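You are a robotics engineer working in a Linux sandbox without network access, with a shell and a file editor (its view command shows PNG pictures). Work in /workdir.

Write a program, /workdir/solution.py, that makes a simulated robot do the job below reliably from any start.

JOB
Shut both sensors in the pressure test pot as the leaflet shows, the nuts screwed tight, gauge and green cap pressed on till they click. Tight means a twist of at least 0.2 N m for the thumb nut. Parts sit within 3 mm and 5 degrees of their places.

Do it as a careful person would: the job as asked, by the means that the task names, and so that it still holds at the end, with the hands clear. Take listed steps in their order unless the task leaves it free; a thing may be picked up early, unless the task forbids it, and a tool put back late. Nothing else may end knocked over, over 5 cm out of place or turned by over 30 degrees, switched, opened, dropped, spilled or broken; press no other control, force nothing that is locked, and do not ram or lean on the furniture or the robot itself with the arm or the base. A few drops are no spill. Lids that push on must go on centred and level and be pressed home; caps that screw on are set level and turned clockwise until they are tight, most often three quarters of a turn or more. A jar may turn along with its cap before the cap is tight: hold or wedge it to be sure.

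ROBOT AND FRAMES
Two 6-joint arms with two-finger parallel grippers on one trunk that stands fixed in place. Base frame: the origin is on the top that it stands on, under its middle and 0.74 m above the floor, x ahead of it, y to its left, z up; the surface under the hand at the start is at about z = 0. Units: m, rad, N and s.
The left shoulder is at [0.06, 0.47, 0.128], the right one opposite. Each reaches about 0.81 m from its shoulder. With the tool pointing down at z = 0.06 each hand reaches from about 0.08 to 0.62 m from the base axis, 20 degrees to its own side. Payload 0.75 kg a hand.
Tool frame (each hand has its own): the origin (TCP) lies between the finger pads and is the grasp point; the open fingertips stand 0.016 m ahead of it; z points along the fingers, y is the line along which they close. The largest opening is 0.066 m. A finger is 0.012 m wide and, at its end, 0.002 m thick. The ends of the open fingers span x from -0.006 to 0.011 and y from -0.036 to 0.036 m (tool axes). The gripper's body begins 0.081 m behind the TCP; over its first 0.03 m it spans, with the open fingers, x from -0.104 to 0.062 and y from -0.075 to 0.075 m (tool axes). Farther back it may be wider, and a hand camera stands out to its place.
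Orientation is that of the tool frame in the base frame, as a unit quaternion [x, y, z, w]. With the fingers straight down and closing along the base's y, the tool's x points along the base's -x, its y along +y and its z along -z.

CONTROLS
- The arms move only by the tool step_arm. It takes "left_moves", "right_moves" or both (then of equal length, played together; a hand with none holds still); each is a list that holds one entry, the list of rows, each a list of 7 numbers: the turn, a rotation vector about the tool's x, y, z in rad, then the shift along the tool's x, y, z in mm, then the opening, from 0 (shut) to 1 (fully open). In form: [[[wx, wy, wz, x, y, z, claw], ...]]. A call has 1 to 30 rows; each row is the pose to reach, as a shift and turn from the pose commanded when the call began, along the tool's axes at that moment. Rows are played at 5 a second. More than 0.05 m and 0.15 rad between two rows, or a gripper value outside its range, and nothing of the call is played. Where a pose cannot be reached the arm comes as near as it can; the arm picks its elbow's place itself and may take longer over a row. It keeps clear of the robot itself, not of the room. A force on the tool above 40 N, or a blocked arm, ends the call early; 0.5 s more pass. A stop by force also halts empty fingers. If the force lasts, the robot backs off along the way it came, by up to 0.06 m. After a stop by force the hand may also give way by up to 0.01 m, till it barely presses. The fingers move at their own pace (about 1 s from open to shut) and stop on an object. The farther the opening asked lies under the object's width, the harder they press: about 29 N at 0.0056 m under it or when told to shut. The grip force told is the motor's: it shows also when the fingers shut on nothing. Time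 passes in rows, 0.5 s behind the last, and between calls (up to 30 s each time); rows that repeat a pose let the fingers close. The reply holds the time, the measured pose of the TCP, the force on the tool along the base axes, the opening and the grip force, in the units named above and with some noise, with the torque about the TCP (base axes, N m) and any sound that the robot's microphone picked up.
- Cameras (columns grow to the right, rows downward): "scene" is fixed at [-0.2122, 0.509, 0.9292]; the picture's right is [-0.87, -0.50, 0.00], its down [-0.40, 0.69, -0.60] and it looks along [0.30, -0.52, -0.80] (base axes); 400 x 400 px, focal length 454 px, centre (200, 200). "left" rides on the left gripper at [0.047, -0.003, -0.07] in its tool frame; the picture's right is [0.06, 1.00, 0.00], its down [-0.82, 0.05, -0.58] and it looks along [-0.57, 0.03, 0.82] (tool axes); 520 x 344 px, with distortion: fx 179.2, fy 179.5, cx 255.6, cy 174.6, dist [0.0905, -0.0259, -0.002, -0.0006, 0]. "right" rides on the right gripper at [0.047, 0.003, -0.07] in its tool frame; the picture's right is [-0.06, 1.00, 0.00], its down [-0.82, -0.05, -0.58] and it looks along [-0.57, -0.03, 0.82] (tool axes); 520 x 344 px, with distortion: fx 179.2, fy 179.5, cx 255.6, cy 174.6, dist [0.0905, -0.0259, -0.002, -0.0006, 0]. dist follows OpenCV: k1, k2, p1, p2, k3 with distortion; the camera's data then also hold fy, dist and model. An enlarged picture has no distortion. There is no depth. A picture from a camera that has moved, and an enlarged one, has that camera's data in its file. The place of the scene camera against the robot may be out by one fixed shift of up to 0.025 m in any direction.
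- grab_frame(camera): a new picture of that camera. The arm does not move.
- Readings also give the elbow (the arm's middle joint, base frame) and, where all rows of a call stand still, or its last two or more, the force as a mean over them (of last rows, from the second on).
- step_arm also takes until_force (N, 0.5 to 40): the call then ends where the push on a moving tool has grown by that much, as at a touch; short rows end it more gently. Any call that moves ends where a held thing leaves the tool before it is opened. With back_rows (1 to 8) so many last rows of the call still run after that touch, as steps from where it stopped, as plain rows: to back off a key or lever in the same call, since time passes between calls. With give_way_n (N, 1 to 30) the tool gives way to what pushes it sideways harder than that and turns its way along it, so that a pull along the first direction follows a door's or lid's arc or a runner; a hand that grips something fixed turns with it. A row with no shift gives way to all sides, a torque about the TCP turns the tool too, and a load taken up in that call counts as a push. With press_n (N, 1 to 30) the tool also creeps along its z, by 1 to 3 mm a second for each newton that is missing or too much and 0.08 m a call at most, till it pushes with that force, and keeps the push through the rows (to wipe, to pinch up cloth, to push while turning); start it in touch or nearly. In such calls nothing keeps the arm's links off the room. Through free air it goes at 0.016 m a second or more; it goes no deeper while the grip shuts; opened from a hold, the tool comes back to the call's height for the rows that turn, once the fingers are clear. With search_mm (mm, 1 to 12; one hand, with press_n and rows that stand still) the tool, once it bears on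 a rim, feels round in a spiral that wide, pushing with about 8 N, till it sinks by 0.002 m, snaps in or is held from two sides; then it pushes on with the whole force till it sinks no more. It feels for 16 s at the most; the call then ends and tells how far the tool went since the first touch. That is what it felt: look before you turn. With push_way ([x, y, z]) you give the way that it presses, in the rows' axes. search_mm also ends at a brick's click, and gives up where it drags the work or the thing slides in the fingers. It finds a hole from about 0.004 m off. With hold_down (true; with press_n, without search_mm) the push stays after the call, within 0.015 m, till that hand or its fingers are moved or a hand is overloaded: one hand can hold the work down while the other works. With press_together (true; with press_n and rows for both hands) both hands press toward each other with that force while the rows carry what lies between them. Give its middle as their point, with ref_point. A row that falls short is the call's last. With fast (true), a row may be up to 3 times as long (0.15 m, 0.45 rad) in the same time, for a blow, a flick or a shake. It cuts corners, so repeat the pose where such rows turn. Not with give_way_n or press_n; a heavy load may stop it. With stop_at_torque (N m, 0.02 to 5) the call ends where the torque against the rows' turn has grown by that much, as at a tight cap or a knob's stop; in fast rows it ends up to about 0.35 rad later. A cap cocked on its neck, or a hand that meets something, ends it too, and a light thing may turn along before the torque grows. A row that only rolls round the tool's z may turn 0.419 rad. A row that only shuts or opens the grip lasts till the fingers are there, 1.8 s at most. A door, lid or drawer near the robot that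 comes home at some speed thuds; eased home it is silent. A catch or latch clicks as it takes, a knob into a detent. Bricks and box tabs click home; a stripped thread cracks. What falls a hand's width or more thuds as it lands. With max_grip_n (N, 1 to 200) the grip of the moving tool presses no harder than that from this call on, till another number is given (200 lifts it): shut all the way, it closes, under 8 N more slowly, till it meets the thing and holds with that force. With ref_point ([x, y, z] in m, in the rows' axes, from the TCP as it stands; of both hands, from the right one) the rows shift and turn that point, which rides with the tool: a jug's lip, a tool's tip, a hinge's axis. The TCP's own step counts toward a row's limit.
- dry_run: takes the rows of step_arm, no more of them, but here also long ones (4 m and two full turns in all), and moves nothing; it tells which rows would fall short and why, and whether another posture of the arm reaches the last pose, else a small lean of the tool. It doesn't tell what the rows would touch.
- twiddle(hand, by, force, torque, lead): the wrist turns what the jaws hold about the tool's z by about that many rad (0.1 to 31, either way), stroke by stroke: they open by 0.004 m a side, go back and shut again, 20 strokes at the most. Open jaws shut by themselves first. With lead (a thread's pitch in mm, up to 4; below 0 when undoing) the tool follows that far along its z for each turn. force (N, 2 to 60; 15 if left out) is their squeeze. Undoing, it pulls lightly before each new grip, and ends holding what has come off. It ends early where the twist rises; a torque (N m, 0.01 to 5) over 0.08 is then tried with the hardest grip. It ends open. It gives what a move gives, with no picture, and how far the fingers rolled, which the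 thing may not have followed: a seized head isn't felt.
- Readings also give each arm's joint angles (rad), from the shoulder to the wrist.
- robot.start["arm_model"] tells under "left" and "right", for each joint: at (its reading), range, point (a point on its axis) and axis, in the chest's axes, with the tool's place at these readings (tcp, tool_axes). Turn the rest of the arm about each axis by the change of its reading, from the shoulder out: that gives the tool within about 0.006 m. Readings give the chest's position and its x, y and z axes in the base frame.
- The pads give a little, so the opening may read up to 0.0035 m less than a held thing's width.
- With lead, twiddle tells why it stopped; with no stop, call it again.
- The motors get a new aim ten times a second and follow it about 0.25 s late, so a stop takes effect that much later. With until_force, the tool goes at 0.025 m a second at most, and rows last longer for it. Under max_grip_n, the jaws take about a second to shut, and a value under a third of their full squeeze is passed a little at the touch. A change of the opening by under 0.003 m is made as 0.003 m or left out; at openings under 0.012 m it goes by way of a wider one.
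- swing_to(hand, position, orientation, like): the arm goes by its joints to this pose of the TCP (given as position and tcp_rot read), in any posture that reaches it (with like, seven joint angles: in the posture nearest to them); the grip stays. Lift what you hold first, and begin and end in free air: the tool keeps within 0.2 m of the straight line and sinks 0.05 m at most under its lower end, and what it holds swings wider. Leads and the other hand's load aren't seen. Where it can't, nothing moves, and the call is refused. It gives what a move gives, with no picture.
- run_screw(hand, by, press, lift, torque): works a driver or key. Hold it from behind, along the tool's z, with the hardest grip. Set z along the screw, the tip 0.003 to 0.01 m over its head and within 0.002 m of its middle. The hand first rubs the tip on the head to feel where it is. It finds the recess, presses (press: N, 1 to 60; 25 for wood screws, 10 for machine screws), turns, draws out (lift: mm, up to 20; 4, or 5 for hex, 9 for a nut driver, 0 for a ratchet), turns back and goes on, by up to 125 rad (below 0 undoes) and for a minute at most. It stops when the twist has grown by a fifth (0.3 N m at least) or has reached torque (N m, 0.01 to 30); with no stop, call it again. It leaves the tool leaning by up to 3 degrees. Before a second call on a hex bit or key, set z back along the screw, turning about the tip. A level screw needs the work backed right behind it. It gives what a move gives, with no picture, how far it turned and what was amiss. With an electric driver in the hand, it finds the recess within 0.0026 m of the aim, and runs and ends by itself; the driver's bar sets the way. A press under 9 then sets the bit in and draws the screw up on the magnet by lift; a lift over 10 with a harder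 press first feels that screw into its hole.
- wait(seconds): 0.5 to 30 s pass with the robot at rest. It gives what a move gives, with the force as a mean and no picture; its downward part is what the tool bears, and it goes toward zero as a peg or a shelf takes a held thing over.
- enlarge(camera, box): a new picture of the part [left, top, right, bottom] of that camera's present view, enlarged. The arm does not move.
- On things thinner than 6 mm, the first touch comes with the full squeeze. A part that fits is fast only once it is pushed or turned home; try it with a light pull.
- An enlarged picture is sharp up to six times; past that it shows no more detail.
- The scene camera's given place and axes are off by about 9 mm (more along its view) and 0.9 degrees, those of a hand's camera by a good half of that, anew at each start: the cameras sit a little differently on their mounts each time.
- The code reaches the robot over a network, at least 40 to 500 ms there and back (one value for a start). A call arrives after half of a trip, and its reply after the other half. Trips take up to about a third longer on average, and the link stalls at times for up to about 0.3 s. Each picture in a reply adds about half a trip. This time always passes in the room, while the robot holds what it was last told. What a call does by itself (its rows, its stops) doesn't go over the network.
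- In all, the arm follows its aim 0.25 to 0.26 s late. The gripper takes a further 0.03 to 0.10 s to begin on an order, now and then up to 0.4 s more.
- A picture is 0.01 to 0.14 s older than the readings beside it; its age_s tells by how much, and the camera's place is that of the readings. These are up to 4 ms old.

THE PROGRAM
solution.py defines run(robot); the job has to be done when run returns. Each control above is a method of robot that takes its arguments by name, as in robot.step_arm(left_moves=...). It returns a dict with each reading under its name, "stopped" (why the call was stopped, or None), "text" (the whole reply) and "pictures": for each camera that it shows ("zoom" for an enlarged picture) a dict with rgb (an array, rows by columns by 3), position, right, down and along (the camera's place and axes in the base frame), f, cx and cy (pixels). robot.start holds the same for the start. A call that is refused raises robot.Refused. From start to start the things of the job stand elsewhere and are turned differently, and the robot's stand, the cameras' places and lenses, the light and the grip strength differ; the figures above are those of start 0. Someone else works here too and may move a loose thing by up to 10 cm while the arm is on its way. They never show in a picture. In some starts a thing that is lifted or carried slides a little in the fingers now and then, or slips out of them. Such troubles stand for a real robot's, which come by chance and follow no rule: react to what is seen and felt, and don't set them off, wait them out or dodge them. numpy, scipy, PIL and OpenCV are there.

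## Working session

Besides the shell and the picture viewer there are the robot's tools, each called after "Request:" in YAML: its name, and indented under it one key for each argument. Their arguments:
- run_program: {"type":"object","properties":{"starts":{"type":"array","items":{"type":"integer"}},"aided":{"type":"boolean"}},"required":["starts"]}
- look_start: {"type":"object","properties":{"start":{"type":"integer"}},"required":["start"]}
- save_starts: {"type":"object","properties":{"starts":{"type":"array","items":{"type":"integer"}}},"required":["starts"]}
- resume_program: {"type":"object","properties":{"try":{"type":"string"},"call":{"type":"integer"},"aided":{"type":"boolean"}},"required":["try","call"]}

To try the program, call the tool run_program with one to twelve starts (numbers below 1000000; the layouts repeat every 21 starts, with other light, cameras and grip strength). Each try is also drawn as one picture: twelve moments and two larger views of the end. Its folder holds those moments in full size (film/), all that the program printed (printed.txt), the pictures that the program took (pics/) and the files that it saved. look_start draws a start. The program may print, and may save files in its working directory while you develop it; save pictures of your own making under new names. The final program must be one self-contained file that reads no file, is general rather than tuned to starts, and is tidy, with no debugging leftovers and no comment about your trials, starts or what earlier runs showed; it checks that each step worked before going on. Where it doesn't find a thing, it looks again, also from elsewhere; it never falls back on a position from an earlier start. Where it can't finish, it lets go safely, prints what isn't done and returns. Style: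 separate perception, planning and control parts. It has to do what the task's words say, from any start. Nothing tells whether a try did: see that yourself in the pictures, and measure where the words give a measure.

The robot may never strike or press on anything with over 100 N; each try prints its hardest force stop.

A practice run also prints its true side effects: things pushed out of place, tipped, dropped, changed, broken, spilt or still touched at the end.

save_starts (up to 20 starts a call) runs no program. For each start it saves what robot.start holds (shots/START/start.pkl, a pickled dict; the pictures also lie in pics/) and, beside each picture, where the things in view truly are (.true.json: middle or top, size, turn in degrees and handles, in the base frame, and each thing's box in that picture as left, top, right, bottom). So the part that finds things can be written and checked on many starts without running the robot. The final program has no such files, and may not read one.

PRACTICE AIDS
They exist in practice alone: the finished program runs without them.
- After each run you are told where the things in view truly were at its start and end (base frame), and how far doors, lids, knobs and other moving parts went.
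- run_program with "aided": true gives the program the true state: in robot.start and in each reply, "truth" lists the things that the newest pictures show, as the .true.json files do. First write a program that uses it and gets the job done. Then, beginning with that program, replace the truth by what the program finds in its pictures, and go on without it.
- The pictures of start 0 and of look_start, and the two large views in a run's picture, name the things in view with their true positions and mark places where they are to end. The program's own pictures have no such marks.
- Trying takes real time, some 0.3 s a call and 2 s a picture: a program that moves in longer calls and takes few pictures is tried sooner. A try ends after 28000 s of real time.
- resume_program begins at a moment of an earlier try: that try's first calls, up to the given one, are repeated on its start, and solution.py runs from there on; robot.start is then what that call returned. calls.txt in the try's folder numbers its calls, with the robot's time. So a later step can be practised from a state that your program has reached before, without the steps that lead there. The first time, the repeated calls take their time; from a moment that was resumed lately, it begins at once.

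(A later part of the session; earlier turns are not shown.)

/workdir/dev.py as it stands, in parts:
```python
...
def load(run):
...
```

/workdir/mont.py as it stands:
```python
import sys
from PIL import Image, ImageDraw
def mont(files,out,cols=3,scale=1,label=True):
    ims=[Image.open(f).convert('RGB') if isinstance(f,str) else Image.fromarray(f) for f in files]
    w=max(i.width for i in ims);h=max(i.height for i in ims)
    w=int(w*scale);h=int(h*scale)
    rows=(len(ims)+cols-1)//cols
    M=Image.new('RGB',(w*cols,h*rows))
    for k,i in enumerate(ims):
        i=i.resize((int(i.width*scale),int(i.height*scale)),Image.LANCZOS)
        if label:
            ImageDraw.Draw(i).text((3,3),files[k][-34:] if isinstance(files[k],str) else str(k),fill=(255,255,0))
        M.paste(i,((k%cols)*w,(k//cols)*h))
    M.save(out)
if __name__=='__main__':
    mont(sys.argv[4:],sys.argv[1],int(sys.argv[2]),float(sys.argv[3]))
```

View /workdir/start0/pics/000_scene.png

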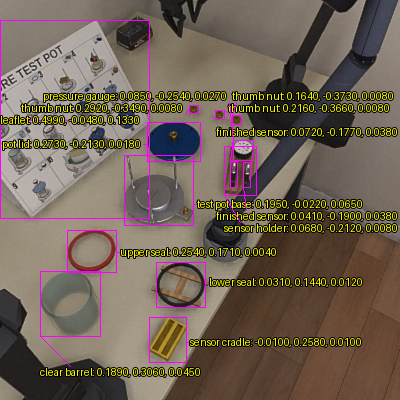

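```bash
cd /workdir && ls v runs runs/* | head -120; ls shots/0 shots/0/pics; cat shots/0/pics/*scene*.true.json | head -c 3500; python3 -c "
import pickle
s=pickle.load(open('shots/0/start.pkl','rb'))
print(s.keys()); print(s['text'][:3000]); print(s['arm_model'])
print({k:(v if k!='rgb' else v.shape) for k,v in s['pictures']['left'].items()})
"
```

```text
runs:
002_start0
003_start0
004_start0
005_start0
005_start1
006_start0
007_start0
008_start0

runs/002_start0:
calls.txt
film
film.png
pics
printed.txt
solution.py

runs/003_start0:
calls.txt
film
film.png
log.pkl
pics
printed.txt
solution.py

runs/004_start0:
calls.txt
film
film.png
log.pkl
pics
printed.txt
solution.py

runs/005_start0:
calls.txt
film
film.png
log.pkl
pics
printed.txt
solution.py

runs/005_start1:
calls.txt
film
film.png
log.pkl
pics
printed.txt
solution.py

runs/006_start0:
calls.txt
film
film.png
pics
printed.txt
solution.py

runs/007_start0:
calls.txt
film
film.png
pics
printed.txt
rec.pkl
solution.py

runs/008_start0:
calls.txt
film
film.png
log.pkl
pics
printed.txt
solution.py

v:
a.png
a_005_start0.png
a_005_start1.png
b.png
shots/0:
pics
start.pkl

shots/0/pics:
000_left.json
000_left.png
000_left.true.json
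000_right.json
000_right.png
000_right.true.json
000_scene.json
000_scene.png
000_scene.true.json
{"time_s": 0.0, "things": [{"name": "test pot base", "centre": [0.195, -0.022, 0.065], "size": [0.148, 0.178, 0.13], "yaw": -90.0, "tilt": 0, "foot_top_z": [0.0, 0.13], "box": [124, 155, 193, 225]}, {"name": "lower seal", "centre": [0.031, 0.144, 0.012], "size": [0.105, 0.105, 0.006], "yaw": -80.0, "tilt": 0, "foot_top_z": [0.009, 0.015], "box": [156, 262, 205, 307]}, {"name": "sensor cradle", "centre": [-0.01, 0.258, 0.01], "size": [0.074, 0.042, 0.02], "yaw": -88.0, "tilt": 0, "foot_top_z": [0.0, 0.02], "box": [149, 317, 186, 362]}, {"name": "finished sensor", "centre": [0.041, -0.19, 0.038], "size": [0.068, 0.012, 0.068], "yaw": -68.0, "tilt": 0, "foot_top_z": [0.004, 0.072], "box": [243, 162, 250, 187]}, {"name": "finished sensor", "centre": [0.072, -0.177, 0.038], "size": [0.068, 0.012, 0.068], "yaw": -68.0, "tilt": 0, "foot_top_z": [0.004, 0.072], "box": [230, 161, 237, 187]}, {"name": "clear barrel", "centre": [0.189, 0.306, 0.045], "size": [0.1, 0.1, 0.09], "yaw": -89.0, "tilt": 0, "foot_top_z": [0.0, 0.09], "box": [40, 271, 100, 336]}, {"name": "upper seal", "centre": [0.254, 0.171, 0.004], "size": [0.108, 0.108, 0.008], "yaw": -85.0, "tilt": 0, "foot_top_z": [0.0, 0.008], "box": [67, 230, 116, 272]}, {"name": "pot lid", "centre": [0.273, -0.213, 0.018], "size": [0.144, 0.144, 0.035], "yaw": -80.0, "tilt": 0, "foot_top_z": [0.0, 0.035], "box": [147, 122, 200, 161]}, {"name": "thumb nut", "centre": [0.216, -0.366, 0.008], "size": [0.025, 0.025, 0.015], "yaw": -96.0, "tilt": 0, "foot_top_z": [0.0, 0.015], "box": [215, 110, 224, 119]}, {"name": "thumb nut", "centre": [0.164, -0.373, 0.008], "size": [0.025, 0.025, 0.015], "yaw": -81.0, "tilt": 0, "foot_top_z": [0.0, 0.015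], "box": [232, 115, 241, 124]}, {"name": "thumb nut", "centre": [0.292, -0.349, 0.008], "size": [0.025, 0.025, 0.015], "yaw": -85.0, "tilt": 0, "foot_top_z": [0.0, 0.015], "box": [189, 105, 198, 113]}, {"name": "pressure gauge", "centre": [0.085, -0.254, 0.027], "size": [0.05, 0.05, 0.043], "yaw": -68.0, "tilt": 0, "foot_top_z": [0.005, 0.048], "box": [233, 140, 253, 160]}, {"name": "safety goggles", "centre": [0.6, 0.54, 0.037], "size": [0.164, 0.159, 0.076], "yaw": -76.0, "tilt": 1, "foot_top_z": [-0.001, 0.076]}, {"name": "sensor holder", "centre": [0.068, -0.212, 0.008], "size": [0.15, 0.068, 0.016], "yaw": -68.0, "tilt": 0, "foot_top_z": [0.0, 0.016], "box": [224, 146, 256, 195]}, {"name": "leaflet", "centre": [0.499, -0.048, 0.133], "size": [0.42, 0.193, 0.265], "yaw": -98.0, "tilt": 0, "foot_top_z": [0.0, 0.265], "box": [0, 20, 149, 218]}]}dict_keys(['stopped', 'text', 't', 'left_position', 'left_tcp_rot', 'left_contact_force', 'left_ft_torque', 'left_gripper_width', 'left_grasp_force', 'left_joint angles', 'left_elbow', 'right_position', 'right_tcp_rot', 'right_contact_force', 'right_ft_torque', 'right_gripper_width', 'right_grasp_force', 'right_joint angles', 'right_elbow', 'chest position', 'chest axes', 'pictures', 'arm_model'])
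t: 0.0
left_position: [0.397, 0.4694, 0.2678]
left_tcp_rot: [-0.001, 1.0, 0.001, -0.004]
left_contact_force: [-0.5, -0.1, -0.6]
left_ft_torque: [-0.01, 0.04, 0.02]
left_gripper_width: 0.066
left_grasp_force: 0.1
left_joint angles: [0.002, -0.063, 0.0, 1.511, -0.002, 1.702, 0.003]
left_elbow: [0.101, 0.4699, 0.4309]
right_position: [0.3106, -0.3512, 0.2731]
right_tcp_rot: [-0.002, 1.0, -0.001, -0.004]
right_contact_force: [0.5, 0.1, -1.1]
right_ft_torque: [0.01, 0.0, -0.01]
right_gripper_width: 0.066
right_grasp_force: 0.0
right_joint angles: [0.442, -0.255, 0.0, 1.695, 0.002, 1.712, 0.436]
right_elbow: [0.043, -0.4781, 0.433]
chest position: [0.0, 0.0, 0.128]
chest axes: [[1.0, -0.0002, 0.0], [0.0002, 1.0, 0.0], [0.0, 0.0, 1.0]]
{'left': {'at': [0.00227, -0.06196, 0.0, 1.51146, -0.00157, 1.701, 0.00279], 'range': [[-3.05433, 3.05433], [-1.81514, 1.22173], [0.0, 0.0], [0.03491, 3.10669], [-3.05433, 3.05433], [-1.8326, 2.19911], [-3.05433, 3.05433]], 'point': [[0.06, 0.47, -0.048], [0.06, 0.47, 0.0], [0.06, 0.47, 0.0], [0.1009, 0.4699, 0.3031], [0.2994, 0.4694, 0.3274], [0.3986, 0.4692, 0.3395], [0.3977, 0.4694, 0.2347]], 'axis': [[0.0, 0.0, -1.0], [0.0023, 1.0, 0.0], [0.0, 0.0, 0.0], [0.0023, 1.0, 0.0], [-0.9926, 0.0023, -0.1211], [0.0021, 1.0, 0.0016], [0.0088, -0.0016, 1.0]], 'slides': [False, False, False, False, False, False, False], 'tcp': [0.397, 0.4695, 0.1397], 'tool_axes': [[-1.0, -0.0015, 0.008], [-0.0014, 1.0, 0.0016], [-0.008, 0.0016, -1.0]]}, 'right': {'at': [0.44104, -0.25569, 0.0, 1.69437, 0.00192, 1.71164, 0.43703], 'range': [[-3.05433, 3.05433], [-1.81514, 1.22173], [0.0, 0.0], [0.03491, 3.10669], [-3.05433, 3.05433], [-1.8326, 2.19911], [-3.05433, 3.05433]], 'point': [[0.06, -0.47, -0.048], [0.06, -0.47, 0.0], [0.06, -0.47, 0.0], [0.0435, -0.4778, 0.3053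], [0.2228, -0.3931, 0.3317], [0.3124, -0.3508, 0.3448], [0.3115, -0.351, 0.2401]], 'axis': [[0.0, 0.0, 1.0], [-0.427, 0.9043, 0.0], [0.0, 0.0, 0.0], [-0.427, 0.9043, 0.0], [0.8964, 0.4232, 0.1317], [-0.4272, 0.9042, 0.0019], [-0.0087, -0.002, -1.0]], 'slides': [False, False, False, False, False, False, False], 'tcp': [0.3108, -0.3512, 0.1451], 'tool_axes': [[-1.0, -0.0035, 0.0079], [-0.0036, 1.0, -0.002], [-0.0079, -0.002, -1.0]]}}
{'position': array([0.3495, 0.4664, 0.3372]), 'right': array([-0.0609,  0.9981,  0.002 ]), 'down': array([0.8208, 0.049 , 0.5691]), 'along': array([ 0.568 ,  0.0363, -0.8223]), 'f': 179.2, 'cx': 255.6, 'cy': 174.6, 'fy': 179.5, 'dist': array([ 0.0905, -0.0259, -0.002 , -0.0006,  0.    ]), 'model': 'radial', 'age_s': 0.114, 'rgb': (344, 520, 3)}
```

```bash
cd /workdir && cat t7.py t8.py t9.py | head -90; python3 - <<'E'
from dev import *
from mont import mont
for run in ('005_start0','005_start1'):
    log,V=load(run)
    F=[v for v in V if v['box']==[130,100,390,273]]
    print(run,len(V),len(F),[(v['cam'],v['read'][v['cam']+'_gripper_width']) for v in F])
    if run=='005_start0': ims=[v['rgb'] for v in F[:6]]
im=np.vstack([np.hstack(ims[:3]),np.hstack(ims[3:6])]); cv2.imwrite('v/a.png',im[...,::-1])
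E
```

```text
from dev import *
import sys
for run in ('005_start0','005_start1'):
  out,am=pickle.load(open(f'kin_{run}.pkl','rb'))
  for cam in ('left','right'):
    K=Kin(am[cam]); O=[o for o in out if o['cam']==cam]
    print(run,cam,'fk err',np.abs([step_of(inverse(K.fk(o['q'])[0])@o['tool']) for o in O]).max(0)*[57.3,57.3,57.3,1,1,1])
    Ms=np.array([step_of(inverse(nominal(cam))@inverse(o['tool'])@o['T']) for o in O]); print(Ms.mean(0)*[57.3,57.3,57.3,1,1,1],Ms.std(0)*[57.3,57.3,57.3,1,1,1])
    M=nominal(cam)@step_pose(Ms.mean(0)); print(step_of(M))
    # fit const joint offsets + mount
    A=[];b=[]
    for o in O:
        J=adjoint(inverse(M))@K.fk(o['q'])[1]; A.append(np.c_[J,np.eye(6)]); b.append(step_of(o['D']))
    w=np.array([200,200,200,1,1,1.]); AA=np.vstack([a*w[:,None] for a in A]); bb=np.concatenate([x*w for x in b])
    pr=np.diag([10]*6+[100]*3+[.1]*3)
    x=np.linalg.lstsq(np.vstack([AA,pr]),np.r_[bb,np.zeros(12)],rcond=None)[0]
    print('off',x[:6]*57.3,'mount',x[6:]*[57.3,57.3,57.3,1,1,1])
    if run[-1]=='0':
      for o,a,y in zip(O,A,b):
        dq=np.linalg.solve(a[:,:6],y-x[6:]); print(o['q'],dq*57.3,o['n'],round(o['fr'],2))
    R=np.array([adjoint(M)@(y-a@x) for a,y in zip(A,b)]); print('res',R.std(0)*[57.3,57.3,57.3,1,1,1])
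from dev import *
log=pickle.load(open('runs/005_start0/log.pkl','rb'))
h='left'; K=Kin(log[0][2]['arm_model'][h])
def tool(r): return pose(np.array(r[h+'_position'])*1000,Rotation.from_quat(r[h+'_tcp_rot']).as_matrix())
C=tool(log[0][2]); qc=K.at.copy(); qprev=qc.copy(); n=0
for name,kw,r in log[1:]:
    if name=='step_arm' and h+'_moves' in kw:
        row=kw[h+'_moves'][0][-1]; C=C@step_pose(np.array(row[:6]))
        q=np.array(r[h+'_joint angles'])[[0,1,3,4,5,6]]; q0=qc; qc=K.ik(C,q); dq=qc-q0; r0=r
    if name=='wait' and 'left_moves' in pk:
        q=np.array(r[h+'_joint angles'])[[0,1,3,4,5,6]]; n+=1
        if n<6 or n>20: print('dcmd',np.round(dq*1000).astype(int),'err',np.round((K.ik(tool(r),q)-qc)*1000).astype(int),'pos',tool(r)[:3,3]-C[:3,3],'creep',tool(r)[:3,3]-tool(r0)[:3,3],r[h+'_contact_force'])
    pk=kw
from dev import *
for run in ('005_start0','005_start1'):
 log=pickle.load(open(f'runs/{run}/log.pkl','rb'))
 for h in ('left','right'):
  K=Kin(log[0][2]['arm_model'][h])
  def tool(r): return pose(np.array(r[h+'_position'])*1000,Rotation.from_quat(r[h+'_tcp_rot']).as_matrix())
  for hyp in (0,1):
    C=tool(log[0][2]); last=log[0][2]; E=[];Tq=[]
    for name,kw,r in log[1:]:
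        if name=='step_arm' and h+'_moves' in kw:
            row=np.array(kw[h+'_moves'][0][-1][:6])
            if hyp==0: C=C@step_pose(row)
            else:
                R=tool(last)[:3,:3]; C=pose(C[:3,3]+R@row[3:],turn(*(R@row[:3]))[:3,:3]@C[:3,:3])
        if name=='wait' and h+'_moves' in pk:
            q=np.array(r[h+'_joint angles'])[[0,1,3,4,5,6]]; q=K.ik(tool(r),q); qc=K.ik(C,q); T,J,_,_=K.fk(q)
            R=T[:3,:3]; w=np.r_[R.T@r[h+'_ft_torque'],R.T@r[h+'_contact_force']/1000]
            E.append(q-qc); Tq.append(J.T@w)
        pk=kw
        if 'left_position' in r: last=r
    E=np.array(E)*1000;Tq=np.array(Tq)
    fit=[np.polyfit(Tq[:,j],E[:,j],1) for j in range(6)]
    print(run,h,hyp,'slope',np.array(fit)[:,0],'icpt',np.array(fit)[:,1],'res',np.array([np.std(E[:,j]-np.polyval(fit[j],Tq[:,j])) for j in range(6)]),'tq sd',Tq.std(0))
005_start0 84 6 [('left', 0.066), ('left', 0.033), ('left', 0.006), ('right', 0.066), ('right', 0.033), ('right', 0.006)]
005_start1 84 6 [('left', 0.066), ('left', 0.033), ('left', 0.006), ('right', 0.066), ('right', 0.033), ('right', 0.006)]
```

View /workdir/v/a.png

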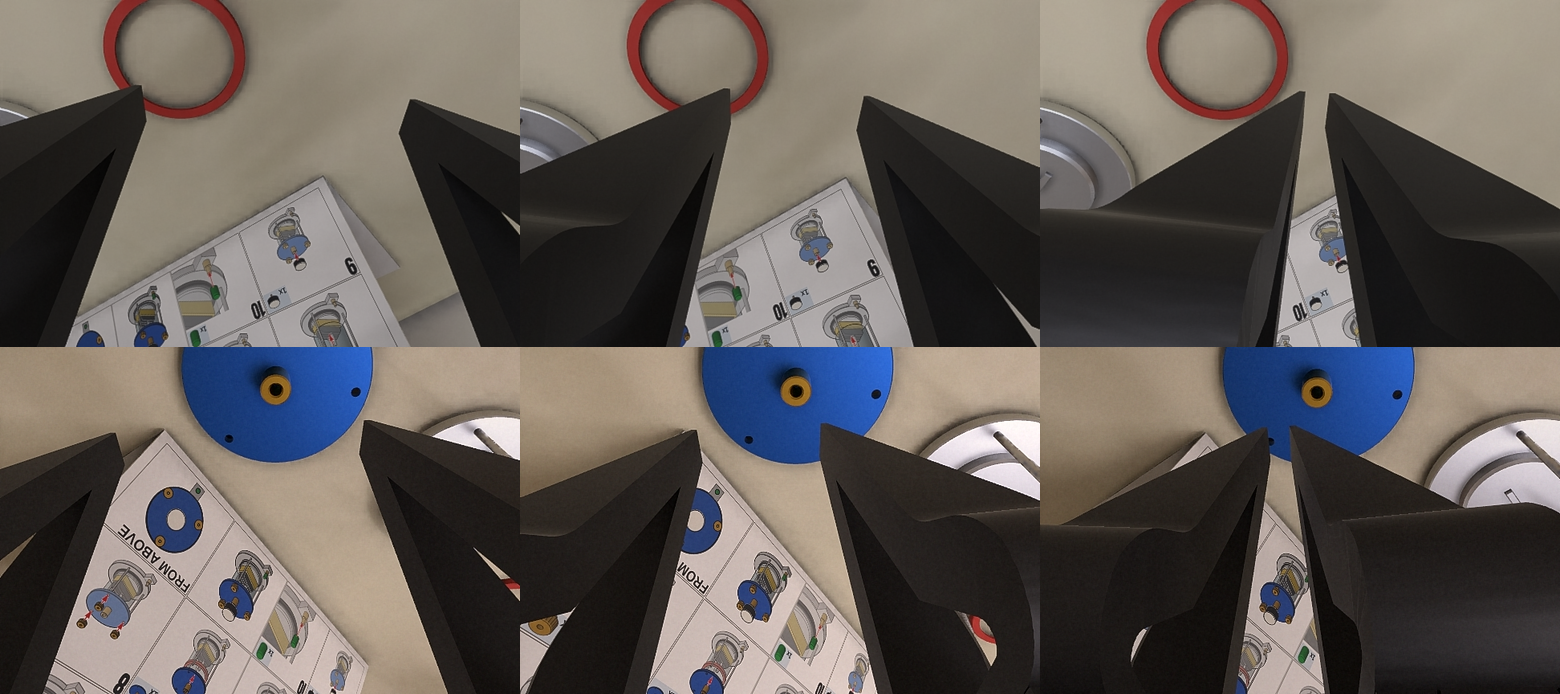

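```bash
cd /workdir && python3 - <<'E'
from dev import *
log,V=load('004_start0')
print(len(V))
for i,v in enumerate(V[:8]): print(i,v['cam'],v['box'],v['f'],v['c'],v['pic']['along'],v['pic']['position'])
print({k:x for k,x in log[0][2]['pictures']['left'].items() if k!='rgb'})
ims=[cv2.putText(cv2.resize(v['rgb'],(260,174),interpolation=cv2.INTER_AREA),str(i),(3,14),0,.5,(255,255,0),1) for i,v in enumerate(V)]
while len(ims)%7: ims.append(ims[0]*0)
im=np.vstack([np.hstack(ims[i:i+7]) for i in range(0,len(ims),7)]); cv2.imwrite('v/a.png',im[...,::-1]); print(im.shape)
E
```

```text
34
0 left [0, 0, 520, 344] 188.1 [253.  173.6] [ 0.31 -0.48 -0.82] [0.23 0.2  0.16]
1 left [152, 39, 360, 178] 459.7 [258.2 334.7] [ 0.31 -0.48 -0.82] [0.23 0.2  0.16]
2 left [0, 0, 520, 344] 188.1 [253.  173.6] [ 0.8  -0.42 -0.42] [0.17 0.22 0.1 ]
3 left [152, 39, 360, 178] 459.7 [258.2 334.7] [ 0.8  -0.42 -0.42] [0.17 0.22 0.1 ]
4 left [0, 0, 520, 344] 188.1 [253.  173.6] [ 0.03 -0.57 -0.82] [0.03 0.19 0.16]
5 left [152, 39, 360, 178] 459.7 [258.2 334.7] [ 0.03 -0.57 -0.82] [0.03 0.19 0.16]
6 left [0, 0, 520, 344] 188.1 [253.  173.6] [ 0.03 -0.57 -0.82] [-0.01  0.3   0.14]
7 left [169, 51, 342, 166] 549.1 [259.6 367.5] [ 0.03 -0.57 -0.82] [-0.01  0.3   0.14]
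{'position': array([0.35, 0.47, 0.34]), 'right': array([-0.06,  1.  ,  0.  ]), 'down': array([0.82, 0.05, 0.57]), 'along': array([ 0.57,  0.04, -0.82]), 'f': 179.2, 'cx': 255.6, 'cy': 174.6, 'fy': 179.5, 'dist': array([ 0.09, -0.03, -0.  , -0.  ,  0.  ]), 'model': 'radial', 'age_s': 0.114}
(870, 1820, 3)
```

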